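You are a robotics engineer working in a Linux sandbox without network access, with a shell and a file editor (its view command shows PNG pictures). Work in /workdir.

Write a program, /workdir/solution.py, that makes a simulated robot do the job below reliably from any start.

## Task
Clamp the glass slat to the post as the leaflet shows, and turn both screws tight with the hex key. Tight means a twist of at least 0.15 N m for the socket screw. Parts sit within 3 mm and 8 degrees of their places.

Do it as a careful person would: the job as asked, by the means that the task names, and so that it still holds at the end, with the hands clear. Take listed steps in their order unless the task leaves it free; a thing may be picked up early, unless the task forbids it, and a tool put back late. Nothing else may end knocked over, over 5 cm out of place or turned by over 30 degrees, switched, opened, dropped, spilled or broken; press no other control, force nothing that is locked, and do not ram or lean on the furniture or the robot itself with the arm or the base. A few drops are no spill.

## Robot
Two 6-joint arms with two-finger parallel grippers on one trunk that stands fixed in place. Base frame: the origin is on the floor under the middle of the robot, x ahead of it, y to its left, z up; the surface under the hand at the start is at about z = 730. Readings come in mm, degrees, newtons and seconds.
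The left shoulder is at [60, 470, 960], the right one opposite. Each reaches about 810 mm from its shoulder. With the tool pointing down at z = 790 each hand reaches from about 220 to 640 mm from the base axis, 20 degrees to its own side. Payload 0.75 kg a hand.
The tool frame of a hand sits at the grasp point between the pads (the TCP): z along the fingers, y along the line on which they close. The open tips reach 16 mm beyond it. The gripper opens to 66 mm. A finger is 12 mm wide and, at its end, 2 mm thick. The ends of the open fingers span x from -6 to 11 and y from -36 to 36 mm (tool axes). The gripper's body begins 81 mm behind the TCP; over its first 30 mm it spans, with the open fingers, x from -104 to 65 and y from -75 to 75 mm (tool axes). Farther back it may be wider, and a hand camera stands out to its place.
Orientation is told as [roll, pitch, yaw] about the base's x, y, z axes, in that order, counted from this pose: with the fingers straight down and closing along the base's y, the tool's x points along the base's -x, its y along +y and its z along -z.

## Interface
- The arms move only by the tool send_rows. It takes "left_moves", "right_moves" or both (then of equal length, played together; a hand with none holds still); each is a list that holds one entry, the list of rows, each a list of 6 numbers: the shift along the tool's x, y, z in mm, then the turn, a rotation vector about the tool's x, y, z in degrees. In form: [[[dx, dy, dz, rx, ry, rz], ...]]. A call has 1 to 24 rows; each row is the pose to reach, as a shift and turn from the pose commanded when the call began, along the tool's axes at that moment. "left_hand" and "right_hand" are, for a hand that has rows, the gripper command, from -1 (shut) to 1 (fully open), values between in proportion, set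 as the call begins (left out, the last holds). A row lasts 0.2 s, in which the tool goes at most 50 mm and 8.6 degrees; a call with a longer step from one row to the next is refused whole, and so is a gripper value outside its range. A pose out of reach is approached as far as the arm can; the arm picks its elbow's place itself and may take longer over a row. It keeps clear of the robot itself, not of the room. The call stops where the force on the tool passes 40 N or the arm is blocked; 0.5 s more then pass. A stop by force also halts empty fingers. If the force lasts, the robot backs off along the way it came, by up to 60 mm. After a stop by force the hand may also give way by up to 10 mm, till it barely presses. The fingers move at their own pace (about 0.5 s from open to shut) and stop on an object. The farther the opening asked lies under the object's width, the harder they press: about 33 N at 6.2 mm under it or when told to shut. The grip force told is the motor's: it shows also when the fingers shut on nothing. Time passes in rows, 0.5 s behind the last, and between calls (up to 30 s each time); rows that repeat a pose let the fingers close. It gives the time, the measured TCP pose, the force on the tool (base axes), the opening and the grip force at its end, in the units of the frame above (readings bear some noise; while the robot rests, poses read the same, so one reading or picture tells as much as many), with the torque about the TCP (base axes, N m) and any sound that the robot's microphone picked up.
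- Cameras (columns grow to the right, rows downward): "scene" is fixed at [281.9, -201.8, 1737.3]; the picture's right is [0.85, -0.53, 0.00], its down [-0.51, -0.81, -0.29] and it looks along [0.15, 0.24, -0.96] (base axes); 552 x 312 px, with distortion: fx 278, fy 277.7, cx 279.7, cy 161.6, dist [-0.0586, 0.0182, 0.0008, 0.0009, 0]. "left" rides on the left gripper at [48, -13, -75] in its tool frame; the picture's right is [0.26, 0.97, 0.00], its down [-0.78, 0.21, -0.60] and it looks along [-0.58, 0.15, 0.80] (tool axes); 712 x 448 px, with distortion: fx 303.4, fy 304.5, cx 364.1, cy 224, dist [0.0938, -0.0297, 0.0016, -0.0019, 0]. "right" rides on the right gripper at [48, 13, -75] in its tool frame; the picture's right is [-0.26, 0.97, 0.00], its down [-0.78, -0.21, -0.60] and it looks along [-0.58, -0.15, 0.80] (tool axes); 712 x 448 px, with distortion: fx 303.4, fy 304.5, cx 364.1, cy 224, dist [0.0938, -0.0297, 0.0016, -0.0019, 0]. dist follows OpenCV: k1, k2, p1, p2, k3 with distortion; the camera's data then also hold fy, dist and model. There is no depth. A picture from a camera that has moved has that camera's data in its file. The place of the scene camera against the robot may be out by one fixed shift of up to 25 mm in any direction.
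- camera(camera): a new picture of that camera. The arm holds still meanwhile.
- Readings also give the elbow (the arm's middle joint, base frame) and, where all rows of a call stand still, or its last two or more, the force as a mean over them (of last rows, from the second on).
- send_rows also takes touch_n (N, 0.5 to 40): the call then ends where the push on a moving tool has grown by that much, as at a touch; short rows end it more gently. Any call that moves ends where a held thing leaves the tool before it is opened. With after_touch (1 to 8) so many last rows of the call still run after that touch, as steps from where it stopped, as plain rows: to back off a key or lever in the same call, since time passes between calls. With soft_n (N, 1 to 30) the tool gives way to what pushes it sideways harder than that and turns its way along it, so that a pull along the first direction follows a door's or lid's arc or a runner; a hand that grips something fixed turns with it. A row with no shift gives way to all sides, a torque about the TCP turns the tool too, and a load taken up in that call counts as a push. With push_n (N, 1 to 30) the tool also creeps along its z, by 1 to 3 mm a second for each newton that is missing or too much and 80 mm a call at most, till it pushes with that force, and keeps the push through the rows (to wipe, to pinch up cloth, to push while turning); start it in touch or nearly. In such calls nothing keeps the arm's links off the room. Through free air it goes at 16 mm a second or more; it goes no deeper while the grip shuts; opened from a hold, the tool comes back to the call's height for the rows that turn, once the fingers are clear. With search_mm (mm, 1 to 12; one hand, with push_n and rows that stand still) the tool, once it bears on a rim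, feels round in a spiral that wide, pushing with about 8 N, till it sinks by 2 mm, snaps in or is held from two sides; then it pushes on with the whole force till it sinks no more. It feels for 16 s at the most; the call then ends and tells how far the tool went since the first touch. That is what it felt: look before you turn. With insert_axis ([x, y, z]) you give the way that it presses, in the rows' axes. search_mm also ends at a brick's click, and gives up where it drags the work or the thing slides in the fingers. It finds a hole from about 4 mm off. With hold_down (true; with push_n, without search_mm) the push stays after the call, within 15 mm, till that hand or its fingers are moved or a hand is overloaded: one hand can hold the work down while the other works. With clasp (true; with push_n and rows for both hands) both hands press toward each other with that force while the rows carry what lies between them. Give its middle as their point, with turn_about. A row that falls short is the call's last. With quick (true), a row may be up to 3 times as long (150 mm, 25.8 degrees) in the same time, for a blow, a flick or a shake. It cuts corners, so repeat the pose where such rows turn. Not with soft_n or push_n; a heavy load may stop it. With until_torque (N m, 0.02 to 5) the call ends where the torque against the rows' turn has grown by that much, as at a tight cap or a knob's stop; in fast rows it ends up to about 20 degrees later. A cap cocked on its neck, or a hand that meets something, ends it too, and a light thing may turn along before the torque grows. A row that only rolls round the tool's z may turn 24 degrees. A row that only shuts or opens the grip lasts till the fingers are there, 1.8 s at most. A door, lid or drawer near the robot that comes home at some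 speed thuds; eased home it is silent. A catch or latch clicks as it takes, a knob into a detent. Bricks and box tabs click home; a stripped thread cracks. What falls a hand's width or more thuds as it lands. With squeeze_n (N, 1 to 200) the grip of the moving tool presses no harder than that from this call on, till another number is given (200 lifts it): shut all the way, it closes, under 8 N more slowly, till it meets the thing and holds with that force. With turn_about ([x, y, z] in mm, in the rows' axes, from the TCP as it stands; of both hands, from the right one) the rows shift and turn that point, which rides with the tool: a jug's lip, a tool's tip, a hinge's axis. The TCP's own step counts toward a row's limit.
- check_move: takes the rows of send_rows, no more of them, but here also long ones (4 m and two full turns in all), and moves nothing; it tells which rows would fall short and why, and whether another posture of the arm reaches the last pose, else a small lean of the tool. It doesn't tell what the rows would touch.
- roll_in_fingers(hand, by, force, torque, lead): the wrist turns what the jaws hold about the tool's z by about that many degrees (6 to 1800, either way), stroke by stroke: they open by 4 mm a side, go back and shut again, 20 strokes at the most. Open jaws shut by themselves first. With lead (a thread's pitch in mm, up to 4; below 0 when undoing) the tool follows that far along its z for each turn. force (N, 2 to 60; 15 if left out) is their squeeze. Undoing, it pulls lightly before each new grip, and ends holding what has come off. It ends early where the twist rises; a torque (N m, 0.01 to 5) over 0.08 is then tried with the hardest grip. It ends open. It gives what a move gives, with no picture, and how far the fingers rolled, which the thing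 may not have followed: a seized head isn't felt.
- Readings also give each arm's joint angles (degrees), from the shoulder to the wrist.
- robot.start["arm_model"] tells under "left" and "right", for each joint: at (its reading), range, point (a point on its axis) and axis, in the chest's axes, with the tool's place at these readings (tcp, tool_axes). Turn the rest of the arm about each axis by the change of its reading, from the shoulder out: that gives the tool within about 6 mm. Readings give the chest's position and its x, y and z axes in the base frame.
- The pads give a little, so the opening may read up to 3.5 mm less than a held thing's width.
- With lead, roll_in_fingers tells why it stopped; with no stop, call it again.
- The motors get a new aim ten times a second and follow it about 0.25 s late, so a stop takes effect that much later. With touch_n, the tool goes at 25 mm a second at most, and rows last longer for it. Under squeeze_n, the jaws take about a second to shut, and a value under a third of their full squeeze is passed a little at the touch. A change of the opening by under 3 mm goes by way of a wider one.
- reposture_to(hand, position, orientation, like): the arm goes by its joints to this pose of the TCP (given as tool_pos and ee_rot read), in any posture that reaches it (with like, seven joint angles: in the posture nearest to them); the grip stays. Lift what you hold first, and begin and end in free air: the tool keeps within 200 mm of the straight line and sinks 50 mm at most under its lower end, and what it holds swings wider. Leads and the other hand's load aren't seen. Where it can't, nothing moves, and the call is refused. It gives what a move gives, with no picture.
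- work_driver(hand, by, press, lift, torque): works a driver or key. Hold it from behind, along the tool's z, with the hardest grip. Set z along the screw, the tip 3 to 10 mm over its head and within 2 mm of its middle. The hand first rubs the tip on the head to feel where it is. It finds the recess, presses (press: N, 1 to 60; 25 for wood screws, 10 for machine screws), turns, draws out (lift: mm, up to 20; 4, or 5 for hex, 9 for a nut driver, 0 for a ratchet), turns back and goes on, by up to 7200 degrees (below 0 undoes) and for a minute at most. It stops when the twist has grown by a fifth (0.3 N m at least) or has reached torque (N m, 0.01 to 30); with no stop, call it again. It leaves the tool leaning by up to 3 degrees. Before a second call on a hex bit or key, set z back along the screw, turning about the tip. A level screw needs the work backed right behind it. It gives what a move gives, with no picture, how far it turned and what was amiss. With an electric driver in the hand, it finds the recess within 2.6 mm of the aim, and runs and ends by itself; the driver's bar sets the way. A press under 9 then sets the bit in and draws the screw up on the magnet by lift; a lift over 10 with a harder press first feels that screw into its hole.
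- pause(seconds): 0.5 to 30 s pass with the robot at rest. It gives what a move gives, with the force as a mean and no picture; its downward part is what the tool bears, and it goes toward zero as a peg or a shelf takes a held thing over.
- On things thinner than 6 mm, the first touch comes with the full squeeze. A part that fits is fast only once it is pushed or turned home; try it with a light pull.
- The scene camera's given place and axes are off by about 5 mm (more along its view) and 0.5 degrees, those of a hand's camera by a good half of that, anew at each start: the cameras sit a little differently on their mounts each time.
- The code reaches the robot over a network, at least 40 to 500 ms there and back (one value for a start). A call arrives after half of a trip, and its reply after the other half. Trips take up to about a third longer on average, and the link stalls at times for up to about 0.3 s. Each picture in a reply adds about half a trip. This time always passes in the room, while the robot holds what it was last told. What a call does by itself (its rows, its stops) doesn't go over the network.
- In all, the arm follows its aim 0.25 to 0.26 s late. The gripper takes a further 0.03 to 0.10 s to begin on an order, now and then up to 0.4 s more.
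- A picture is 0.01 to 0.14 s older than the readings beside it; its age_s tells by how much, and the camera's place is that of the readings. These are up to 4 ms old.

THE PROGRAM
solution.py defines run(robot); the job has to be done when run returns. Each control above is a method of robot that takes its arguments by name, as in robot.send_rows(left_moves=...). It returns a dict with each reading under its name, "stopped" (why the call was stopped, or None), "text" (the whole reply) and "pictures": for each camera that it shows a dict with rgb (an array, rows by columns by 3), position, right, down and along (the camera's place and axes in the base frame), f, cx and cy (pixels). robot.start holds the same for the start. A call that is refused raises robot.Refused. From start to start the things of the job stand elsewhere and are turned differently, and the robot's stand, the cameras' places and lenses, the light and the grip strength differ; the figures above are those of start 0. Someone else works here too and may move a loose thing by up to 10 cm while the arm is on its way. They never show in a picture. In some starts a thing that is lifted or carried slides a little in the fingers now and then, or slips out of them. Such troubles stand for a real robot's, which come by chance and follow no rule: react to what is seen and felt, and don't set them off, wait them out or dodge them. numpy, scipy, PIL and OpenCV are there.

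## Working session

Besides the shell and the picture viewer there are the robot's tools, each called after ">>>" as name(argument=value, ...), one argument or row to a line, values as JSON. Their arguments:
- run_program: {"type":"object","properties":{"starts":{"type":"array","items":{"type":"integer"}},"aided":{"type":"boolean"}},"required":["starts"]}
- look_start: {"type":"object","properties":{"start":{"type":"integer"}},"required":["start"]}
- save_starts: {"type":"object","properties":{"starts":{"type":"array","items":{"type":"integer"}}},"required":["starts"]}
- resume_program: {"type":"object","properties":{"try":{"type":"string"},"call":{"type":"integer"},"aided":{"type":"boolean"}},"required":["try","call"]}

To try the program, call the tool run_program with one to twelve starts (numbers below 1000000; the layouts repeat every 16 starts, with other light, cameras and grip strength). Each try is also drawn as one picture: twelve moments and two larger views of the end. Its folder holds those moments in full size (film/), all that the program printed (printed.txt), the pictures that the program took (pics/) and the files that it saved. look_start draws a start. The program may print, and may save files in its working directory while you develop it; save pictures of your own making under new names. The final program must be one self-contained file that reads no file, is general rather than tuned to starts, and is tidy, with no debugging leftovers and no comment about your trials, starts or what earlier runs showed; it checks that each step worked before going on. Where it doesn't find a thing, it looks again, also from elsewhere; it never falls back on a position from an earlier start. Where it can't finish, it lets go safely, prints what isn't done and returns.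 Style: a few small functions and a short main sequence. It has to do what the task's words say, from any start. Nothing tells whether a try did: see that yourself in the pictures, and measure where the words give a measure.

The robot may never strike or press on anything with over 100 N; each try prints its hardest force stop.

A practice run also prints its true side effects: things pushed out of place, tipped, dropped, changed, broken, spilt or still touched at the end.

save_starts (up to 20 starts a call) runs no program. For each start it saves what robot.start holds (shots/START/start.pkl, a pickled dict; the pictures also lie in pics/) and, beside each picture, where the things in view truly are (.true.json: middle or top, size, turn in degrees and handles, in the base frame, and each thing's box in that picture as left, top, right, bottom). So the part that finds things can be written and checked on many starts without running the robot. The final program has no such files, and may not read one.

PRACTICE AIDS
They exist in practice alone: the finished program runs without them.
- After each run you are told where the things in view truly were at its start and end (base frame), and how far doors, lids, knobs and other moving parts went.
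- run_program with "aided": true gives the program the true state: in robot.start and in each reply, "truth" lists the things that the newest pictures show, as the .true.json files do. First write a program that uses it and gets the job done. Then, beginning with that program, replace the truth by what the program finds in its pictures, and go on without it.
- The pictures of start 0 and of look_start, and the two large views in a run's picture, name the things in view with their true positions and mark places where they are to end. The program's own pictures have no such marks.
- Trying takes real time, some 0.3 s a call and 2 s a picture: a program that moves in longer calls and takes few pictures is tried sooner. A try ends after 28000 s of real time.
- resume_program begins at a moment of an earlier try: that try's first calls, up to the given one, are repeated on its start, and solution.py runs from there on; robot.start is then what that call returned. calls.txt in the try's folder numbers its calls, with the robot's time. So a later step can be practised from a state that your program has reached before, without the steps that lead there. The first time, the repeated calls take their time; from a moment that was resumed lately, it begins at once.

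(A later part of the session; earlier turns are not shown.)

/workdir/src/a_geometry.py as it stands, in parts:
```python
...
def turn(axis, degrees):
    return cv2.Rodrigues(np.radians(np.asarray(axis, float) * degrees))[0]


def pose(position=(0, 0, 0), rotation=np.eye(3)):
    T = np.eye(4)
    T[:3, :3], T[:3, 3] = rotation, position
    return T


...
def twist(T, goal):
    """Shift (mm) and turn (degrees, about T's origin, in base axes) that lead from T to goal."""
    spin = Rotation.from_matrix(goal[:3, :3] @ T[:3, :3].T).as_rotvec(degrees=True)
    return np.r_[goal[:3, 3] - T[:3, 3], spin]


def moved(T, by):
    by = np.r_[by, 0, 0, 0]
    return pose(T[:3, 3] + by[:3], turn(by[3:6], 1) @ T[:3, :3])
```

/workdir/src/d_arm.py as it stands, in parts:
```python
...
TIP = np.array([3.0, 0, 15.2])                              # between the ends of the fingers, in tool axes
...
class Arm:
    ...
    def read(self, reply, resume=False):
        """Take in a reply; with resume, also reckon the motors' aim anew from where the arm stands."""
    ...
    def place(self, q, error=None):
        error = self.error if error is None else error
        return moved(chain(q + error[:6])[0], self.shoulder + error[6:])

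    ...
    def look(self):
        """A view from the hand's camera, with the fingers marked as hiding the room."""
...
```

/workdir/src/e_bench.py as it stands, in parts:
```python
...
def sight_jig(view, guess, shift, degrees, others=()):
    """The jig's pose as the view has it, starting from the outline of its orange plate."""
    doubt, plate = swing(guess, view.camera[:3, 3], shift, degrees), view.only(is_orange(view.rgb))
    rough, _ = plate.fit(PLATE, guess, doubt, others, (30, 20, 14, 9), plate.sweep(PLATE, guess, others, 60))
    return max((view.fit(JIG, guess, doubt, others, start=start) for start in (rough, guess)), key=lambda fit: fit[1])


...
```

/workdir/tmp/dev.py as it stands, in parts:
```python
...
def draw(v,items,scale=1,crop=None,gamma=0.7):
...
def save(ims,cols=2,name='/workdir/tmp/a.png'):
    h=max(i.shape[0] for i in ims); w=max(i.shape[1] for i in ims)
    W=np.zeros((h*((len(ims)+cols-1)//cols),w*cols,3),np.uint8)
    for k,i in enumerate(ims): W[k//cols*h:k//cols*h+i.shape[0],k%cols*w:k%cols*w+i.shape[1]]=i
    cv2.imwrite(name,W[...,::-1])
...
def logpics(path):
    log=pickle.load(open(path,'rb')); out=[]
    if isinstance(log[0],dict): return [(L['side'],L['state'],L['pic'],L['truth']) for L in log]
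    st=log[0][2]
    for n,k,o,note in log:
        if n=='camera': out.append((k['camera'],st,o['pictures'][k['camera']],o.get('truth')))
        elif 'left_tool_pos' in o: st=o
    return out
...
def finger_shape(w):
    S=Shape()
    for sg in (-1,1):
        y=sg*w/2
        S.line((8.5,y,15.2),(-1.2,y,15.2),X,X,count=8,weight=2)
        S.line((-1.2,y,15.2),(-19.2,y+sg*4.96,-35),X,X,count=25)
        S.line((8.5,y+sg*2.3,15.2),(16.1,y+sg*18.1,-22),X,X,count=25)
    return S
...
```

```bash
cd /workdir; cat tmp/exp.py; echo ------; cat solution.py; echo -----; cat tmp/vs.py; echo ----; cat tmp/dev.py; echo; echo ----; cat tmp/logrobot.py
```

```text
import sys,time,pickle; sys.path[:0]=['/workdir/tmp','/workdir/src']
from e_bench import *
from logrobot import Log
from dev import draw
np.set_printoptions(suppress=True,precision=1,linewidth=200)
def dbg(*a):
    with open('dbg.txt','a') as f: print(*[round(float(x),2) if isinstance(x,(float,np.floating)) else x for x in a],file=f)
def setup(robot,s):
    arms=[Arm(robot,x) for x in ('left','right')]; jig,c=pickle.load(open(f'/workdir/tmp/cal{s}.pkl','rb'))
    for a,(e,m) in zip(arms,c): a.error,a.mount=e,m
    return arms,jig
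N=[0]
def snap(v,items,name=''):
    N[0]+=1; cv2.imwrite(f'v{N[0]:03d}{name}.jpg',draw(v,items,2,gamma=.6)[...,::-1])
def wrapmain(main):
    def run(robot):
        robot=Log(robot)
        try: main(robot)
        finally: robot.dump()
    return run
def pick(arm,shape,place,z,yaw,opening=30):
    g=lambda dz:hand_at(place[:3,3]+(0,0,z+dz),yaw,spot=np.array([1.5,0,15.2]))
    arm.move(moved(arm.tool,(0,0,max(0,900-arm.tool[2,3]))),g(100),g(30),opening=opening)
    for sh in (4,1.5):
        v=arm.look(); place,q=v.fit(shape,place,spread(sh,sh,.7,.2,.2,.1),start=v.sweep(shape,place,reach=5*sh)); dbg('pick',q,place[:3,3]); snap(v,[(shape,place)])
        arm.move(g(14 if sh==4 else 0),pace=8)
    arm.settle(g(0),across=1.0,along=1.5); dbg('miss',arm.miss(g(0),TIP))
    arm.grip(0); held=inv(arm.tool)@place; dbg('width',arm.width,arm.reply[arm.side+'_grasp_force'],held[:3,3]); held[1,3]=0
    arm.move(g(60),pace=15)
    v=arm.look(); T,q=v.fit(shape,arm.tool@held,spread(1.5,1.5,1.5,2,2,.1)); snap(v,[(shape,T)]); dbg('held',q,twist(held,inv(arm.tool)@T))
    return held
------
import sys; sys.path[:0]=['/workdir/tmp']
from exp import *
def main(robot):
    (L,A),jig=setup(robot,0); post=flat(381,12,742)
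    held=pick(A,PIN,flat(373,-192,742),15,0); spot=held[:3,3]
    def at(dx,dy,dz): return hand_at(carry(post,(-62+dx,-62+dy,10+dz)),0,spot=spot)
    A.move(moved(A.tool,(0,0,30)),at(0,0,70),at(0,0,12))
    v=A.look(); post,q=v.fit(POST,post,swing(post,v.camera[:3,3],2,.4)); dbg('post',q,post[:3,3]); snap(v,[(POST,post),(PIN,A.tool@held)])
    for dx,dy in ((0,0),(0,1),(0,-1.5),(1.5,0),(-1.5,0),(0,2.2),(2.2,0),(-3,0),(0,-3)):
        A.move(at(dx,dy,8),at(dx,dy,4),pace=3); A.settle(at(dx,dy,3),spot,across=.8,along=2,tries=6)
        pos=lambda:carry(inv(post),carry(A.tool,spot))-(-62,-62,10)
        dbg('try',dx,dy,pos())
        a=A.nudge(SHOULDER*.15); A.send([(a+A.aim)/2,a]); dbg('  ',pos(),A.reply['right_force'])
        for i in range(4):
            A.send([A.aim+SHOULDER*.15*k for k in (1,2,3,4)]); dbg('  ',pos(),A.reply['right_force'])
            if pos()[2]<-3.5: break
        A.move(moved(A.tool,(0,0,15)),pace=5)
        v=A.look(); T,q=v.fit(PIN,A.tool@held,spread(1.5,1.5,1.5,3,3,.1)); dbg('held',q,twist(held,inv(A.tool)@T)); P,q=v.fit(POST,post,swing(post,v.camera[:3,3],1,.3)); dbg('post',q,twist(post,P))
        snap(v,[(POST,P),(PIN,T)])
run=wrapmain(main)
-----
import sys,glob,cv2,numpy as np
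# vs.py RUN start list cols [x0 y0 x1 y1] [scale]
d=glob.glob('/workdir/runs/%03d_start%s'%(int(sys.argv[1]),sys.argv[2]))[0]; idx=[int(i) for i in sys.argv[3].split(',')]; cols=int(sys.argv[4])
c=[2*int(x) for x in sys.argv[5:9]] or [0,0,1424,896]; k=float(sys.argv[9]) if len(sys.argv)>9 else min(1,1600/cols/(c[2]-c[0]))
ims=[]
for i in idx:
    f=glob.glob(f'{d}/v{i:03d}*.jpg')[0]; im=cv2.resize(cv2.imread(f)[c[1]:c[3],c[0]:c[2]],None,fx=k,fy=k,interpolation=cv2.INTER_AREA); cv2.putText(im,f.split('/')[-1][1:-4],(4,16),0,.55,(0,0,255),2); ims.append(im)
h,w=ims[0].shape[:2]; W=np.zeros((h*((len(ims)+cols-1)//cols),w*cols,3),np.uint8)
for j,i in enumerate(ims): W[j//cols*h:j//cols*h+i.shape[0],j%cols*w:j%cols*w+i.shape[1]]=i[:h,:w]
cv2.imwrite('/workdir/tmp/a.png',W)
----
import sys,pickle,glob,json
sys.path.insert(0,'/workdir/src')
from b_vision import *
np.set_printoptions(suppress=True,precision=2,linewidth=200)
def draw(v,items,scale=1,crop=None,gamma=0.7):
    im=(255*(v.rgb/255.)**gamma).astype(np.uint8)
    x0,y0=0,0
    if crop: x0,y0=crop[:2]; im=im[crop[1]:crop[3],crop[0]:crop[2]]
    im=cv2.resize(im,None,fx=scale,fy=scale,interpolation=cv2.INTER_CUBIC)
    cols=[(0,255,0),(0,255,255),(255,0,255),(255,255,0),(0,128,255)]
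    for j,it in enumerate(items):
        _,px,n,w=v.edges_of(*it)
        for p in px: cv2.circle(im,tuple(np.int32(((p-[x0,y0]+.5)*scale-.5)*16)),10 if scale<3 else 16,cols[j%5],-1,cv2.LINE_AA,4)
    return im
def save(ims,cols=2,name='/workdir/tmp/a.png'):
    h=max(i.shape[0] for i in ims); w=max(i.shape[1] for i in ims)
    W=np.zeros((h*((len(ims)+cols-1)//cols),w*cols,3),np.uint8)
    for k,i in enumerate(ims): W[k//cols*h:k//cols*h+i.shape[0],k%cols*w:k%cols*w+i.shape[1]]=i
    cv2.imwrite(name,W[...,::-1])
def toolpose(st,s): return pose(st[s+'_tool_pos'],Rotation.from_euler('xyz',st[s+'_ee_rot'],degrees=True).as_matrix()@np.diag([-1.,1,-1]))
def logpics(path):
    log=pickle.load(open(path,'rb')); out=[]
    if isinstance(log[0],dict): return [(L['side'],L['state'],L['pic'],L['truth']) for L in log]
    st=log[0][2]
    for n,k,o,note in log:
        if n=='camera': out.append((k['camera'],st,o['pictures'][k['camera']],o.get('truth')))
        elif 'left_tool_pos' in o: st=o
    return out
MOUNT={s:pose((48,sg*13,-75),Rotation.from_euler('ZXZ',[-90+sg*14.84,36.62,180],degrees=True).as_matrix()) for s,sg in (('left',-1),('right',1))}
def finger_shape(w):
    S=Shape()
    for sg in (-1,1):
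        y=sg*w/2
        S.line((8.5,y,15.2),(-1.2,y,15.2),X,X,count=8,weight=2)
        S.line((-1.2,y,15.2),(-19.2,y+sg*4.96,-35),X,X,count=25)
        S.line((8.5,y+sg*2.3,15.2),(16.1,y+sg*18.1,-22),X,X,count=25)
    return S
def mount(st,side):
    v=View(st['pictures'][side],MOUNT[side]); S=finger_shape(st[side+'_width'])
    T,q=v.fit(S,np.eye(4),spread(3,3,3,.3,.3,.3),start=v.sweep(S,np.eye(4),reach=26))
    return inv(T)@MOUNT[side]
def handview(p,st,side,M):
    v=View(p,M); w=st[side+'_width']
    for sg in (-1,1):
        for part in ([(8.5,0,15.2),(8.5,2.3,15.2),(-1.2,0,15.2),(-1.2,2.3,15.2),(-19.2,5,-35),(-27,7,-57),(20,25,-40),(20,7,-40),(10,8,-57)],
                     [(22,6,-42),(22,27,-42),(25,6,-50),(25,27,-50),(25,6,-58),(25,27,-58),(20,6,-64),(20,27,-64),(20,7,-38),(20,27,-38),(0,8,-60)]):
            c=carry(inv(M),(np.array(part)+[0,w/2,0])*[1,sg,1]); r=c[:,:2]/c[:,2:]
            px=r*(1+np.minimum((r**2).sum(1,keepdims=True),1)*0.07)*v.focal+v.centre
            cv2.fillConvexPoly(v.free,cv2.convexHull(np.int32(px.round())),0)
    v.free=cv2.erode(v.free,np.ones((7,7),np.uint8))
    v.camera=toolpose(st,side)@M
    return v
def topview(v,T,z,xr,yr,res):
    xs=np.arange(xr[1],xr[0],-res); ys=np.arange(yr[1],yr[0],-res)
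    G=np.stack(np.broadcast_arrays(xs[:,None],ys[None],z),-1)
    return v.sample(v.rgb,v.project(carry(T,G))).astype(np.uint8)
def runviews(run,start):
    path=glob.glob(f'/workdir/runs/{run:03d}_start{start}/log.pkl')[0]
    st0=pickle.load(open(f'/workdir/shots/{start}/start.pkl','rb')); M={s:mount(st0,s) for s in ('left','right')}
    out=[]
    for side,st,p,tr in logpics(path):
        v=handview(p,st,side,M[side]); v.side=side; v.st=st; v.M=M[side]; v.truth=tr; out.append(v)
    return out
def calib(build,th,items,reaches=(5,4,3,2,2,2),sig=3.0,verbose=True):
    """items: list of [view,guess,spread,T,others]; th: dict name->value (names starting with _ are fixed)"""
    names=[k for k in th if k[0]!='_']; th={k:v+1.37e-2*(k[0]!='_') for k,v in th.items()}; th0=dict(th)
    for reach in reaches:
        S=build(th); Sd=[build({**th,k:th[k]+1e-4}) for k in names]
        H=np.eye(len(names))/sig**2; g=np.array([th0[k]-th[k] for k in names])/sig**2; rs=[]
        for it in items:
            v,G,C,T,oth=it
            T,q=v.fit(S,G,C,oth,reaches=(reach,reach),start=T); it[3]=T
            P,px,n,w=v.edges_of(S,T,oth); keep=v.kept
            if len(P)<10: continue
            o,s=v.match(px,n,reach); A=v.slopes(P,n,T[:3,3]); eye=carry(inv(T),v.camera[:3,3])
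            B=np.stack([((v.project(carry(T,D.outline(eye)[0][keep]))-px)*n).sum(1)/1e-4 for D in Sd],1)
            W=w*s/(1+(o/(0.35*reach))**2)**2; pr=np.linalg.inv(C+1e-6*np.eye(6))
            AA=np.linalg.inv(A.T@(W[:,None]*A)+pr); AB=A.T@(W[:,None]*B)
            H+=B.T@(W[:,None]*B)-AB.T@AA@AB; g+=B.T@(W*o)-AB.T@AA@(A.T@(W*o)+pr@twist(T,G)); rs.append(abs(o[s>0.5]))
        d=np.linalg.solve(H,g)
        for k,x in zip(names,d): th[k]+=x
    if verbose: print({k:round(float(v),2) for k,v in th.items()},'median',np.median(np.concatenate(rs)).round(3),'sd',np.sqrt(np.diag(np.linalg.inv(H))))
    return th

----
import pickle,cv2,numpy as np
class Log:
    def __init__(s,robot): s._r=robot; s.start=robot.start; s.Refused=robot.Refused; s.log=[('start',{},robot.start,None)]; s.note=None
    def __getattr__(s,name):
        f=getattr(s._r,name)
        def call(**k):
            o=f(**k); s.log.append((name,k,o,s.note)); return o
        return call
    def dump(s): pickle.dump(s.log,open('log.pkl','wb'))
```

```bash
cd /workdir; ls start0/pics pics shots/0 shots/0/pics runs; cat shots/0/pics/000_scene.true.json | head -c 6000
```

```text
pics:

runs:
002_start4
003_start0
004_start0
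005_start0
006_start0
007_start0
007_start15
007_start3
008_start0
008_start1
008_start15
009_start1
009_start10
009_start2
009_start7
010_start0
011_start0
012_start0
012_start15
012_start6
013_start0

shots/0:
pics
start.pkl

shots/0/pics:
000_left.json
000_left.png
000_left.true.json
000_right.json
000_right.png
000_right.true.json
000_scene.json
000_scene.png
000_scene.true.json

start0/pics:
000_left.json
000_left.png
000_right.json
000_right.png
000_scene.json
000_scene.png
{"time_s": 0.0, "things": [{"name": "clamp post", "centre": [352.0, 10.0, 762.0], "size": [230.0, 98.0, 40.0], "yaw": -90.0, "tilt": 0, "foot_top_z": [742.0, 782.0], "box": [245, 147, 296, 202]}, {"name": "glass slat", "centre": [408.0, 225.0, 758.0], "size": [210.0, 58.0, 8.0], "yaw": 0.0, "tilt": 0, "foot_top_z": [754.0, 762.0], "box": [224, 108, 279, 147]}, {"name": "safety pin", "centre": [373.0, -194.0, 754.0], "size": [8.0, 8.0, 25.0], "yaw": 137.0, "tilt": 0, "foot_top_z": [742.0, 767.0]}, {"name": "rubber pad", "centre": [338.0, 325.0, 753.0], "size": [40.0, 30.0, 6.0], "yaw": -90.0, "tilt": 0, "foot_top_z": [750.0, 756.0], "box": [217, 111, 229, 122]}, {"name": "clamp cover", "centre": [495.0, 374.0, 751.0], "size": [44.0, 57.0, 20.0], "yaw": 139.0, "tilt": 7, "foot_top_z": [738.0, 765.0]}, {"name": "safety pin", "centre": [298.0, -214.0, 754.0], "size": [8.0, 8.0, 25.0], "yaw": 16.0, "tilt": 0, "foot_top_z": [742.0, 767.0]}, {"name": "rubber pad", "centre": [408.0, 325.0, 753.0], "size": [40.0, 30.0, 6.0], "yaw": -90.0, "tilt": 0, "foot_top_z": [750.0, 756.0], "box": [233, 102, 244, 114]}, {"name": "clamp cover", "centre": [405.0, 393.0, 751.0], "size": [44.0, 57.0, 20.0], "yaw": -45.0, "tilt": 7, "foot_top_z": [738.0, 765.0], "box": [223, 87, 237, 104]}, {"name": "socket screw", "centre":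 [412.0, -358.0, 759.0], "size": [13.0, 13.0, 34.0], "yaw": 58.0, "tilt": 0, "foot_top_z": [742.0, 776.0]}, {"name": "socket screw", "centre": [420.0, -183.0, 759.0], "size": [13.0, 13.0, 34.0], "yaw": -8.0, "tilt": 0, "foot_top_z": [742.0, 776.0]}, {"name": "hex key", "centre": [523.0, -240.0, 796.0], "size": [76.0, 18.0, 108.0], "yaw": -90.0, "tilt": 0, "foot_top_z": [742.0, 850.0], "box": [344, 201, 362, 222]}, {"name": "cream job board", "centre": [463.0, 10.0, 758.0], "size": [860.0, 400.0, 57.0], "yaw": -90.0, "tilt": 0, "foot_top_z": [730.0, 787.0], "box": [195, 61, 407, 303]}, {"name": "clamping jig", "centre": [533.0, 10.0, 759.0], "size": [290.0, 170.0, 34.0], "yaw": -90.0, "tilt": 0, "foot_top_z": [742.0, 776.0], "box": [270, 115, 351, 201]}]}
```

View /workdir/start0/pics/000_scene.png

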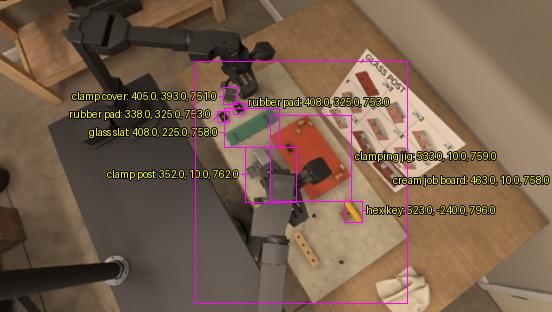

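```bash
cd /workdir; cat tmp/sheet.py; ls runs/005_start0 runs/005_start0/pics | head -80; python3 - <<'E'
import json,glob
for s in range(16):
    th={}
    for f in glob.glob(f'shots/{s}/pics/*.true.json'):
        for t in json.load(open(f))['things']:
            th[(t['name'],tuple(t['centre']))]=t
    j=[t for t in th.values() if t['name']=='clamping jig'][0]['centre']
    print(s,'jig',j[:2],' | '.join(f"{t['name'].split()[-1]} {t['centre'][0]-j[0]:.0f},{t['centre'][1]-j[1]:.0f}"+(f" y{t['yaw']:.0f} t{t['tilt']}" if 'cover' in t['name'] or 'post' in t['name'] else '') for t in sorted(th.values(),key=lambda t:t['name']) if t['name'] in('clamp post','safety pin','socket screw','clamp cover')))
E
```

```text
import sys,glob
from PIL import Image, ImageDraw
def sheet(files,out,cols=2,scale=1.0,rot=True):
    ims=[Image.open(f).convert('RGB') for f in files]
    w,h=int(712*scale),int(448*scale)
    W=Image.new('RGB',(w*cols,h*((len(ims)+cols-1)//cols)))
    for i,(im,f) in enumerate(zip(ims,files)):
        if rot and 'scene' not in f: im=im.rotate(180)
        im=im.resize((w,h),Image.LANCZOS); ImageDraw.Draw(im).text((4,4),f.split('/')[-1],fill=(0,255,255))
        W.paste(im,(i%cols*w,i//cols*h))
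    W.save(out)
if __name__=='__main__':
    run=glob.glob('/workdir/runs/%03d_*'%int(sys.argv[1]))[0]
    f=[g for g in sorted(glob.glob(run+'/pics/*.png')) if '/000_' not in g]
    a,b=int(sys.argv[2]),int(sys.argv[3])
    sheet(f[a:b],'/workdir/tmp/a.png' if len(sys.argv)<7 else sys.argv[6],int(sys.argv[4]) if len(sys.argv)>4 else 2,float(sys.argv[5]) if len(sys.argv)>5 else 1)
    print(len(f))
runs/005_start0:
calls.txt
film.png
log.pkl
printed.txt
solution.py
0 jig [533.0, 10.0] cover -38,364 y139 t7 | cover -128,383 y-45 t7 | post -181,0 y-90 t0 | pin -160,-204 | pin -235,-224 | screw -121,-368 | screw -113,-193
1 jig [533.0, -40.0] cover -29,397 y106 t7 | cover 82,348 y69 t7 | post -181,0 y-90 t0 | pin -266,-298 | pin -129,-214 | screw -110,-185 | screw -220,-292
2 jig [533.0, -40.0] cover -27,332 y-131 t7 | cover 92,255 y171 t7 | post -198,-13 y103 t0 | pin -111,-193 | pin -165,-335 | screw -68,-230 | screw -240,-379
3 jig [583.0, 10.0] cover 141,273 y-84 t11 | cover -17,393 y119 t7 | post -181,0 y-90 t0 | pin -190,-173 | pin -261,-225 | screw -128,-199 | screw -255,-383
4 jig [583.0, -90.0] cover -61,308 y-99 t0 | cover 76,387 y52 t7 | post -200,16 y-100 t0 | pin -214,-196 | pin -167,-174 | screw -232,-285 | screw -260,-246
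5 jig [583.0, 10.0] cover 44,212 y-153 t7 | cover 45,381 y-78 t7 | post -181,0 y-90 t0 | pin -262,-357 | pin -167,-218 | screw -225,-331 | screw -104,-308
6 jig [583.0, 60.0] cover -191,398 y131 t7 | cover 95,391 y-3 t7 | post -185,-65 y76 t0 | pin -161,-332 | pin -155,-390 | screw -89,-207 | screw -247,-263
7 jig [533.0, -40.0] cover 99,237 y116 t7 | cover -137,398 y-168 t7 | post -181,0 y-90 t0 | pin -148,-235 | pin -252,-353 | screw -102,-231 | screw -176,-163
8 jig [583.0, 10.0] cover 75,313 y136 t7 | cover 80,219 y54 t7 | post -181,0 y-90 t0 | pin -64,-213 | screw -261,-287 | screw -112,-356
9 jig [583.0, -40.0] cover 17,382 y-112 t7 | cover 147,278 y62 t19 | post -166,-34 y83 t0 | pin -105,-177 | screw -157,-188 | screw -132,-337
10 jig [533.0, -40.0] cover -1,412 y39 t7 | cover 49,255 y57 t7 | post -181,0 y-90 t0 | pin -157,-227 | pin -71,-167 | screw -233,-301 | screw -140,-332
11 jig [583.0, -90.0] cover 117,311 y120 t7 | cover 77,197 y-169 t7 | post -181,0 y-90 t0 | pin -106,-27 | pin -113,-364 | screw -235,-212 | screw -93,-236
12 jig [583.0, -90.0] cover 133,296 y80 t30 | cover 102,394 y63 t7 | post -170,52 y86 t0 | pin -250,-21 | pin -186,-352 | screw -116,-327 | screw -219,-216
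13 jig [583.0, -40.0] cover 93,287 y161 t7 | cover 108,390 y81 t8 | post -181,0 y-90 t0 | pin -140,-270 | pin -149,-300 | screw -93,-324 | screw -195,-361
14 jig [583.0, 10.0] cover 72,246 y12 t7 | cover 64,340 y57 t7 | post -181,0 y-90 t0 | pin -260,-97 | pin -124,-331 | screw -174,-266 | screw -252,-380
15 jig [533.0, -140.0] cover 34,224 y115 t7 | cover 62,380 y158 t7 | post -184,-27 y94 t0 | pin -128,-348 | screw -78,-183 | screw -142,-292ls: cannot access 'runs/005_start0/pics': No such file or directory
```

```bash
cd /workdir; python3 - <<'E'
import sys; sys.path[:0]=['tmp','src']
from dev import *
P=logpics('runs/005_start0/log.pkl'); print(len(P),[p[0] for p in P])
ims=[cv2.resize(np.rot90(p[2]['rgb'],2).copy(),(400,252),interpolation=cv2.INTER_AREA) for p in P][:32]
for i,im in enumerate(ims): cv2.putText(im,str(i),(4,16),0,.55,(0,255,255),2)
save(ims,4)
E
```

```text
21 ['right', 'right', 'right', 'right', 'right', 'right', 'right', 'right', 'right', 'left', 'left', 'left', 'left', 'left', 'left', 'left', 'left', 'left', 'left', 'left', 'left']
```

View /workdir/tmp/a.png

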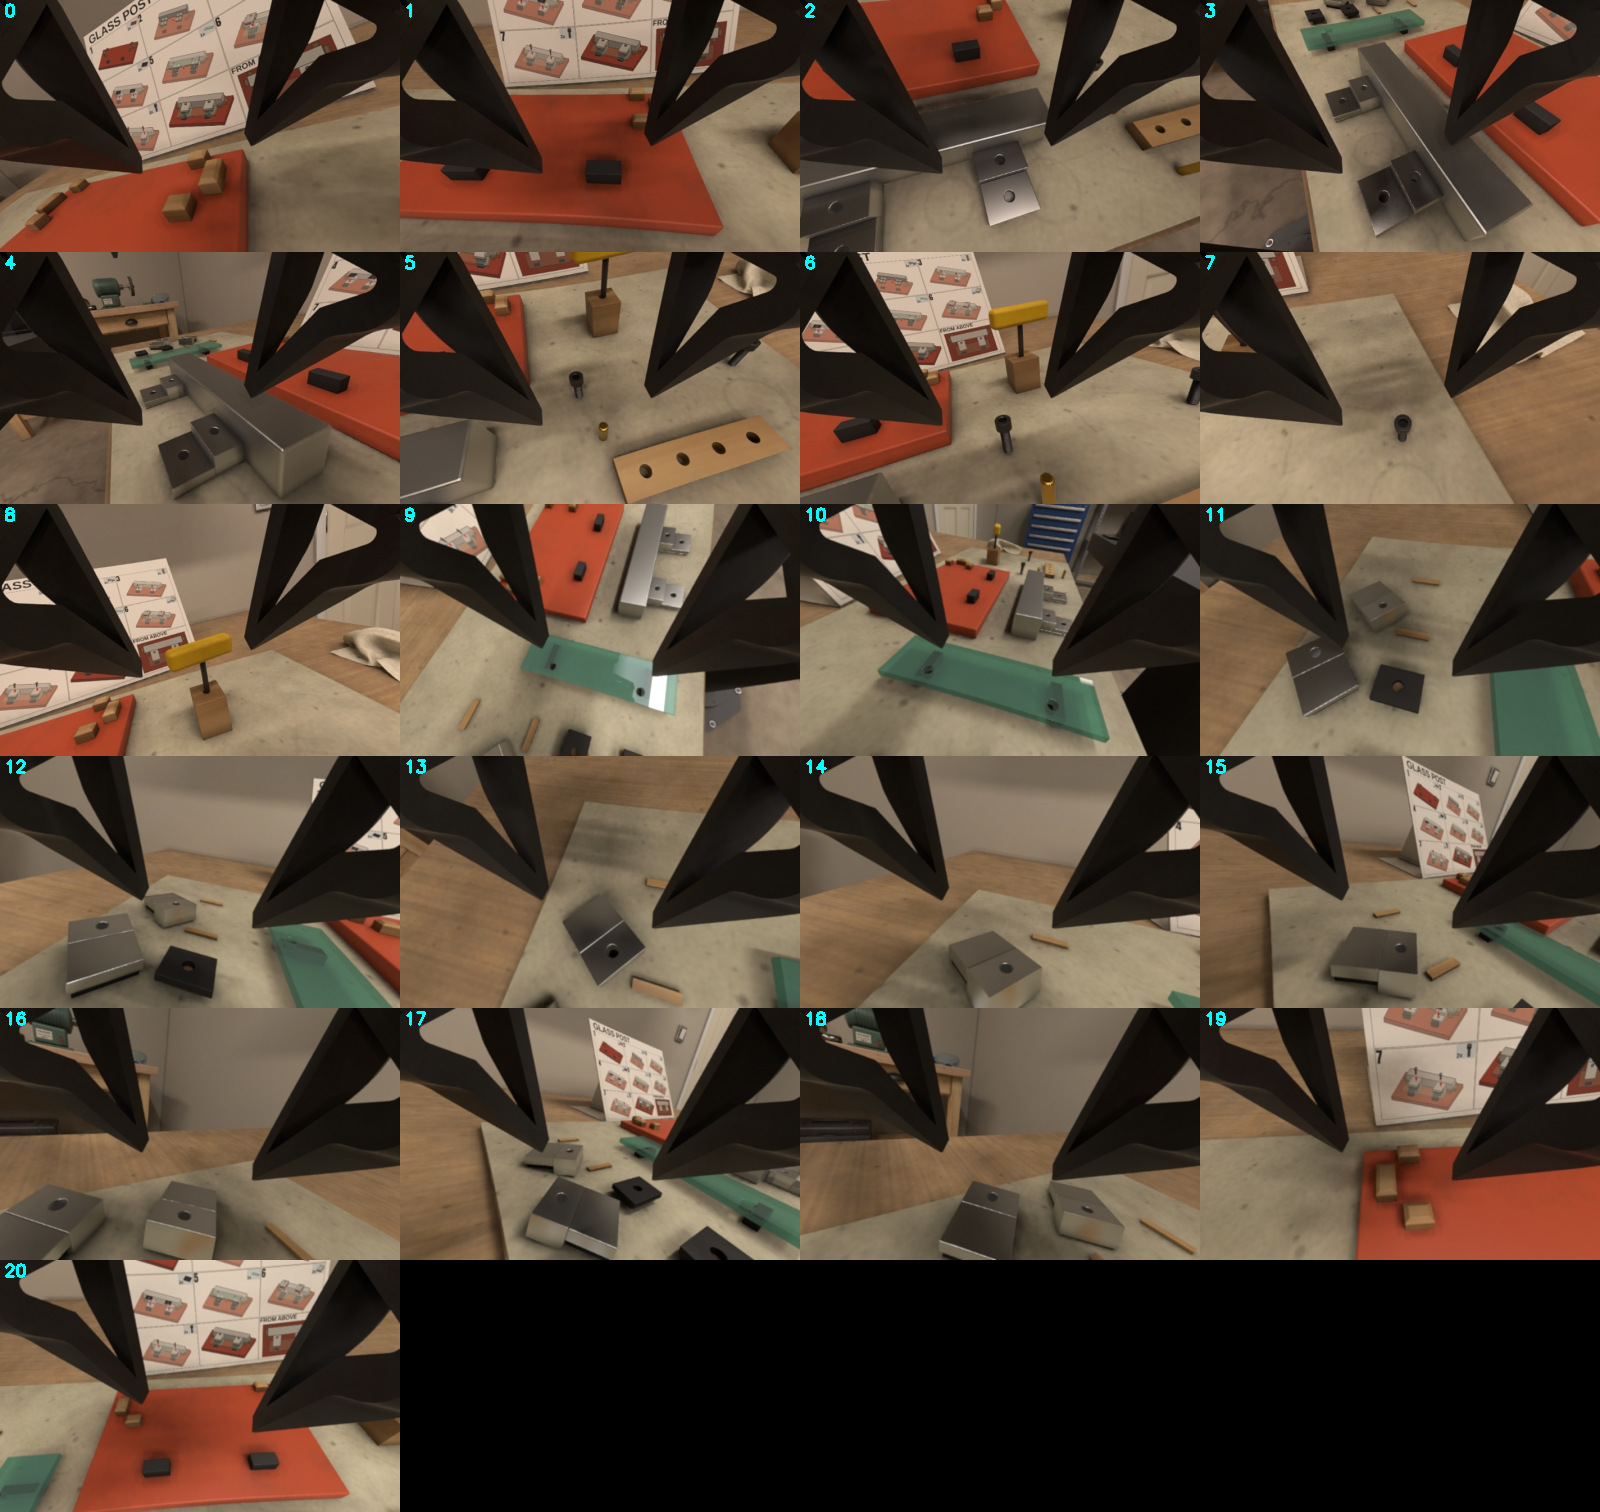

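```bash
cd /workdir; cat runs/012_start15/solution.py | head -30; head -c 1800 runs/012_start15/printed.txt; python3 - <<'E'
import pickle
st=pickle.load(open('shots/0/start.pkl','rb'))
print(st.keys())
for j in st['arm_model']['right']['joints'] if 'joints' in st['arm_model']['right'] else []: print(j)
E
```

```text
import sys,time; sys.path[:0]=['/workdir/tmp','/workdir/src']
from e_bench import *
from logrobot import Log
import pickle
np.set_printoptions(suppress=True,precision=2,linewidth=200)
def run(robot):
    robot=Log(robot)
    try: main(robot)
    finally: robot.dump()
def main(robot):
    arms=[Arm(robot,s) for s in ('left','right')]; t=time.process_time()
    jig=calibrate(robot,arms); print(jig[:3,3],yaw_of(jig),[a.error for a in arms],time.process_time()-t)
    pickle.dump((jig,[(a.error,a.mount) for a in arms]),open('cal.pkl','wb'))
    rng=np.random.default_rng(0)
    for arm in arms:
        for i in range(7):
            g=hand_at((400+rng.uniform(-40,30),arm.sign*(70+rng.uniform(0,100)),880),-arm.sign*rng.uniform(0,60))
            arm.move(moved(g,(0,0,40)),g); e=[arm.miss(g,TIP)]
            for k in range(8):
                if arm.settle(g,tries=1,across=0.5): break
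                e.append(arm.miss(g,TIP))
            e=np.array(e); print('h',np.hypot(e[:,0],e[:,1]).round(1),'z',e[:,2].round(1),'r',np.linalg.norm(e[:,3:],axis=1).round(1))
        arm.move(parking(arm))
left 0.87 [-15.6  -1.3  -9.5  -5.6   3.3   2.4]
left 0.86 [ 1.7  1.4  2.6 -0.4 -0.4  0.3]
left 0.87 [-0.6 -0.1  1.  -0.   0.1  0.1]
left 0.82 [-0.9 -0.1 -0.4 -0.1  0.2 -0.1]
left 0.86 [-0.9 -0.4 -0.9 -0.   0.1 -0.1]
left 0.85 [ 0.6  0.5  0.7 -0.  -0.2 -0. ]
right 0.86 [16.5  3.2  1.6 -0.3 -3.   1.9]
right 0.82 [ 1.3  2.7  0.   0.1 -0.6 -0.1]
right 0.81 [ 0.2  4.8  1.5  0.2 -0.5 -0.2]
right 0.8 [ 4.   4.7  1.6 -0.2 -0.5  0.2]
right 0.86 [-3.6 -4.3 -0.3 -0.1  0.1  0.4]
right 0.83 [-0.3 -0.4 -0.  -0.1 -0.6 -0. ]
[ 525.84 -136.29  742.  ] 0.27602508776238754 [array([-0.75,  0.22, -0.12,  4.  ,  2.93,  3.58, -1.51, -2.31, -1.63]), array([ 0.2 , -0.57,  0.92,  2.1 ,  1.89,  1.78,  3.05, -1.87,  6.07])] 19.05206918
h [1.3 0.4 0.6 1.3 0.3] z [1.6 2.7 2.5 1.2 0.7] r [0.5 0.2 0.3 0.6 0.4]
h [2.  1.3 0.9 0.6 0.8 0.8 0.6 0.6 0.8] z [ 2.9  1.   0.5  0.5  0.6  2.4  0.7  0.4 -1.4] r [0.3 0.1 0.3 0.5 0.5 0.3 0.2 0.3 0.3]
h [2.1 0.7 1.1 1.4 1.9 1.1 1.6 0.3] z [ 1.1  2.5 -1.3 -0.4  1.6  1.  -0.6 -1. ] r [0.6 0.2 0.2 0.2 0.5 0.3 0.3 0.1]
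h [0.9 1.5 0.6 1.9 1.3 1.3 0.5 0.5] z [ 3.   3.2 -1.  -1.5  1.2  1.1  1.   0.7] r [0.3 0.3 0.2 0.2 0.4 0.2 0.1 0.2]
h [1.9 0.9 1.1 0.5 0.1] z [ 3.5  4.4  4.  -0.7 -0.2] r [0.4 0.5 0.5 0.3 0.2]
h [0.7 0.6 0.8 0.8 0.7 1.3 1.2 1.4 1.1] z [ 1.2  2.   1.5  1.2  1.1  1.1  0.9 -0.6  0.2] r [0.4 0.4 0.4 0.1 0.1 0.5 0.4 0.4 0.2]
h [2.4 1.3 1.2 1.2 0.6 1.3 1.4 0.9 1.6] z [ 1.8  5.5  2.2  0.9 -0.9 -1.4 -1.5 -1.4 -1.2] r [0.6 0.7 0.3 0.1 0.2 0.5 0.6 0.4 0.3]
h [2.8 2.1 1.  1.8 1.1 2.3 0.7 0.7 1.1] z [ 2.8  1.6  1.2  1.1  0.4 -2.3  0.4  0.4 -1.6] r [0.6 0.2 0.5 0.4 0.2 0.6 0.2 0.3 0.2]
h [1.  1.  0.6 0.6 1.5 1.1 0.3] z [ 3.9  4.8  0.2 -1.  -0.6 -0.9 -0.5] r [0.4 0.5 0.2 0.3 0.2 0.2 0.1]
h [2.  2.  0.2] z [3.2 0.5 0.1] r [0.5 0.4 0.3]
h [3.  0.4] z [3.2 1. ] r [0.5 0.2dict_keys(['stopped', 'text', 'time', 'left_tool_pos', 'left_ee_rot', 'left_force', 'left_moment', 'left_width', 'left_grasp_force', 'left_joint angles', 'left_elbow', 'right_tool_pos', 'right_ee_rot', 'right_force', 'right_moment', 'right_width', 'right_grasp_force', 'right_joint angles', 'right_elbow', 'chest position', 'chest axes', 'pictures', 'arm_model'])
```

```bash
cd /workdir; cat > tmp/t_cal.py <<'E'
import sys; sys.path[:0]=['/workdir/tmp','/workdir/src']
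from e_bench import *
from dev import draw,save
import pickle
np.set_printoptions(suppress=True,precision=2,linewidth=200)
class Fake:
    def __init__(s,log): s.start=log[0][2]
    def camera(s,camera): return s.o
for st in (15,6,0):
    log=pickle.load(open(f'runs/012_start{st}/log.pkl','rb')); R=Fake(log)
    jig,c=pickle.load(open(f'runs/012_start{st}/cal.pkl','rb'))
    arms={s:Arm(R,s) for s in('left','right')}; ims=[]
    for a,(e,m) in zip(arms.values(),c): a.error=e; print(st,a.side,twist(pose((48,-13*a.sign,-75), turn(Z, -90 - 14.84 * a.sign) @ turn(X, 36.62) @ turn(Z, 180)),a.mount),e)
    for n,k,o,_ in log[1:]:
        if n=='send_rows':
            for a in arms.values(): a.read(o)
        elif k['camera']!='scene':
            R.o=o; a=arms[k['camera']]; v=a.look(); T,q=sight_jig(v,jig,5,1.5)
            print(a.side,a.q.round(0),round(q,2),twist(jig,T),o['pictures'][a.side].get('age_s'))
            if st==15 and a.side=='right': ims.append(draw(v,[(JIG,T)]))
    if ims: save(ims,2)
E
python3 tmp/t_cal.py
```

```text
15 left [ 0.67 -1.86 -0.19  0.07 -0.25  0.05] [-0.75  0.22 -0.12  4.    2.93  3.58 -1.51 -2.31 -1.63]
15 right [ 2.43 -2.16  1.66  0.26 -0.05 -0.64] [ 0.2  -0.57  0.92  2.1   1.89  1.78  3.05 -1.87  6.07]
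left [-74.  54.  37.  32.  75. -68.] 0.87 [ 0.44 -0.01 -0.05 -0.02 -0.1   0.07] 0.048
left [-55.  47.  43.   0.  68. -15.] 0.86 [ 0.54  0.11 -0.04  0.05 -0.06  0.02] 0.047
left [-40.  45.  48. -22.  66.  44.] 0.87 [-0.19  0.04  0.68  0.02 -0.    0.06] 0.05
left [-51.  43.  58.  -6.  51.   1.] 0.82 [-0.65 -0.13 -0.31 -0.03  0.14 -0.06] 0.02
left [-60.  53.  40.  11.  64. -42.] 0.86 [-0.75 -0.41 -0.89 -0.01  0.14 -0.09] 0.04
left [-46.  39.  51. -12.  69.  21.] 0.85 [ 0.33  0.41  0.51 -0.02 -0.16 -0.01] 0.038
right [43. 17. 83. -6. 72. 34.] 0.86 [-1.39 -3.23 -0.79 -0.12  0.05  0.11] 0.035
right [ 35.  30.  68.  -2.  81. -11.] 0.82 [ 0.19  0.2  -0.42 -0.1  -0.56 -0.06] 0.037
right [ 28.  26.  73.   2.  76. -58.] 0.81 [ 0.23  4.81  0.72  0.01 -0.32 -0.26] 0.025
right [ 26.  11. 112.  18.  34. -44.] 0.8 [ 1.51  2.71  0.41 -0.1  -0.07  0.01] 0.024
right [ 49.  29.  75. -17.  69.  71.] 0.86 [-2.67 -4.03 -0.12 -0.16  0.11  0.11] 0.038
right [35. 43. 52. -1. 88.  9.] 0.83 [-0.09 -0.19  0.1  -0.09 -0.51 -0.02] 0.022
6 left [ 0.9   0.34 -2.45  0.04  0.04  0.01] [ 0.83 -0.3   0.3  -1.7   0.11 -0.32 -3.01 -1.62 -1.98]
6 right [-4.45 -0.35  0.87  0.09 -0.19 -0.11] [-1.13 -0.51  0.11  2.68  1.45 -0.1   0.43  1.45 -3.57]
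left [-46.  34.  56.   6.  83. -36.] 0.9 [-0.89  0.34  0.3  -0.05  0.14 -0.07] 0.03
left [-38.  44.  43.   1.  88.   8.] 0.88 [ 0.46 -0.21  0.08 -0.03 -0.14  0.1 ] 0.044
left [-30.  43.  46.  -7.  86.  55.] 0.84 [ 0.08  0.35  0.15  0.14 -0.08 -0.01] 0.02
left [-32.  25.  90. -13.  43.  32.] 0.83 [ 0.09 -0.02 -0.32  0.1   0.03 -0.15] 0.02
left [-53.  50.  39.  21.  85. -73.] 0.89 [-0.68 -1.19 -0.27  0.01  0.22 -0.03] 0.033
left [-41.  43.  54.   5.  74. -16.] 0.88 [0.33 0.04 0.06 0.06 0.03 0.14] 0.021
right [ 59.  47.  39. -15.  82.  49.] 0.89 [-1.07 -0.23 -0.38  0.04  0.34  0.06] 0.025
right [47. 45. 44. -3. 75.  0.] 0.88 [-0.26 -0.3   0.02 -0.06  0.06 -0.05] 0.02
right [ 35.  49.  38.  13.  79. -52.] 0.85 [ 0.83 -0.02  0.49 -0.13 -0.25 -0.09] 0.013
right [ 43.  37.  69.   5.  49. -16.] 0.84 [ 0.1   0.55 -0.1  -0.05  0.02  0.06] 0.041
right [ 52.  50.  45. -12.  67.  28.] 0.87 [-0.1   0.78  0.4   0.04  0.15  0.08] 0.016
right [ 40.  44.  41.   5.  82. -31.] 0.83 [ 0.25 -0.31 -0.29 -0.13 -0.14 -0.05] 0.029
0 left [ 3.97  0.79 -1.05 -0.    0.1  -0.12] [-0.15  0.06  0.09  1.59  1.64 -1.9   3.06 -1.08  0.12]
0 right [ 3.5   0.97 -2.79 -0.1  -0.    0.08] [ 0.3  -0.29  0.24 -0.23 -1.07  1.35 -0.55  0.83 -1.92]
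left [-51.  41.  43.   6.  89. -41.] 0.79 [ 0.47 -0.67 -0.24 -0.15  0.08  0.  ] 0.122
left [-44.  44.  44.  -2.  86.   2.] 0.8 [-0.22 -0.15 -0.12 -0.03 -0.01 -0.19] 0.134
left [-39.  47.  36.  -5.  93.  47.] 0.75 [-0.16  0.33  0.32  0.18 -0.06 -0.01] 0.12
left [-40.  23.  93. -12.  39.  23.] 0.77 [ 0.11  0.18 -0.24  0.02  0.01  0.04] 0.115
left [-62.  52.  39.  23.  85. -80.] 0.8 [-0.26 -0.19  0.12 -0.01 -0.04  0.13] 0.123
left [-46.  50.  37.   0.  86. -20.] 0.77 [ 0.12  0.32  0.13  0.05  0.02 -0.  ] 0.113
right [ 56.  37.  54. -11.  79.  47.] 0.85 [ 0.18  0.61 -0.2   0.05  0.21  0.04] 0.125
right [46. 40. 53.  0. 79. -0.] 0.86 [ 0.28  0.12  0.08  0.06 -0.08  0.15] 0.119
right [ 38.  44.  43.   8.  88. -48.] 0.79 [ 0.28 -0.07  0.16 -0.1  -0.15 -0.02] 0.113
right [ 42.  26.  88.   9.  43. -20.] 0.82 [-0.21 -0.29 -0.38  0.01  0.09 -0.07] 0.109
right [ 74.  65.  37. -50.  88. 100.] 0.72 [-0.44 -0.04  0.22 -0.06 -0.07 -0.55] 0.135
right [49. 48. 44. -4. 80. 23.] 0.85 [-0.13 -0.15  0.04  0.05  0.18  0.06] 0.112
```

```bash
cd /workdir; cat > tmp/t_cal2.py <<'E'
import sys; sys.path[:0]=['/workdir/tmp','/workdir/src']
from e_bench import *
from dev import draw,save
import pickle
np.set_printoptions(suppress=True,precision=2,linewidth=200)
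class Fake:
    def __init__(s,log): s.start=log[0][2]
    def camera(s,camera): return s.o
ims=[]
for st in (15,6,0):
    log=pickle.load(open(f'runs/012_start{st}/log.pkl','rb')); R=Fake(log)
    jig,c=pickle.load(open(f'runs/012_start{st}/cal.pkl','rb'))
    arms={s:Arm(R,s) for s in('left','right')}; S={s:[] for s in arms}
    for a,(e,m) in zip(arms.values(),c): a.error=e
    for n,k,o,_ in log[1:]:
        if n=='send_rows':
            for a in arms.values(): a.read(o)
        elif k['camera']!='scene':
            R.o=o; a=arms[k['camera']]; v=a.look(); T,q=sight_jig(v,jig,5,1.5); S[a.side].append((a.q,inv(a.tool)@T))
            if st==15 and len(S[a.side]) in(2,3): ims.append(draw(v,[(finger_shape(a.width),a.tool)],1,gamma=.4)); v.free[:]=1; ims[-1]=draw(v,[(finger_shape(a.width),a.tool)],1,gamma=.4)
    for s,a in arms.items():
        for us in ([.01]*6,[.01]*3+[.5]*3,[3]*3+[.5]*3):
            usual=np.r_[0.6, 0.5, 0.6, 2.5, 2.5, 2.5, 6, 6, 4,us]
            def f(x):
                M=pose(TIP)@moved(pose(),x[9:])@pose(-TIP)
                return np.r_[x/usual,np.ravel([twist(a.place(q,x[:9])@M@T,jig)/np.repeat([.3,.1],3) for q,T in S[s]])]
            r=least_squares(f,np.zeros(15),x_scale=usual); print(st,s,round(r.cost,1),r.x)
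save(ims,2)
E
python3 tmp/t_cal2.py
```

```text
15 left 29.1 [-0.76  0.2  -0.12  4.02  2.95  3.56 -1.39 -2.33 -1.81 -0.    0.   -0.    0.    0.    0.  ]
15 left 28.7 [-0.66  0.27 -0.23  4.03  2.98  3.58 -2.34 -2.74 -1.71 -0.    0.   -0.    0.05  0.02  0.07]
15 left 22.5 [-0.13  0.09 -0.07  4.07  2.93  3.96 -8.43 -7.37 -3.3  -0.54  1.86 -0.41  0.33  0.07  0.16]
15 right 339.1 [-0.62  0.14  0.95  1.95  1.18  0.94 -2.72  3.61 12.22  0.01  0.01 -0.   -0.05  0.02 -0.  ]
15 right 111.5 [-0.94 -0.05  0.83  1.75  1.25  0.97 -4.2   5.17 10.26  0.    0.   -0.   -0.72  0.39 -0.21]
15 right 29.8 [-0.42  0.26  0.06  1.99  2.04  1.16  1.85 -0.24  3.75  2.37  3.02 -5.46 -0.4   0.02  0.04]
6 left 29.4 [ 0.91 -0.36  0.27 -1.71  0.19 -0.23 -3.24 -2.17 -2.67 -0.   -0.    0.    0.   -0.01  0.  ]
6 left 19.0 [ 0.89 -0.04  0.18 -1.68  0.09 -0.28 -3.66 -1.68 -0.26 -0.   -0.    0.    0.08 -0.19  0.01]
6 left 16.5 [ 0.75 -0.02  0.31 -1.68 -0.11 -0.4  -3.28 -0.06  2.37 -0.16 -0.21  1.94  0.04 -0.14 -0.02]
6 right 37.2 [-1.12 -0.65  0.24  2.66  1.46 -0.08  0.82  1.61 -4.21 -0.    0.    0.   -0.01 -0.01 -0.  ]
6 right 11.6 [-1.32  0.09 -0.06  2.62  1.28 -0.26 -1.77  2.18  1.25  0.   -0.   -0.   -0.14 -0.36 -0.01]
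6 right 11.1 [-1.36  0.12 -0.15  2.61  1.34 -0.28 -2.12  2.56 -0.47 -0.41 -0.12 -1.53 -0.16 -0.36 -0.01]
0 left 14.8 [-0.15  0.04  0.1   1.58  1.66 -1.91  3.18 -1.08 -0.02 -0.    0.    0.   -0.   -0.   -0.  ]
0 left 13.0 [-0.25  0.07  0.14  1.56  1.63 -1.92  3.9  -0.44  0.43  0.    0.    0.   -0.05 -0.07 -0.09]
0 left 11.6 [-0.2   0.01  0.32  1.57  1.5  -1.89  3.33 -1.25  2.5   0.32  0.39  1.69 -0.02 -0.07 -0.08]
0 right 27.3 [ 0.46 -0.24  0.36 -0.24 -1.22  1.47  0.64 -0.39 -0.78 -0.    0.    0.   -0.   -0.01  0.  ]
0 right 24.7 [ 0.49 -0.14  0.38 -0.24 -1.27  1.5   0.79 -0.69  0.14 -0.    0.    0.   -0.01 -0.1   0.01]
0 right 20.3 [ 0.61 -0.03  0.38 -0.24 -1.43  1.58  1.06 -2.15  2.57  0.03  0.28  1.57  0.06 -0.07  0.06]
```

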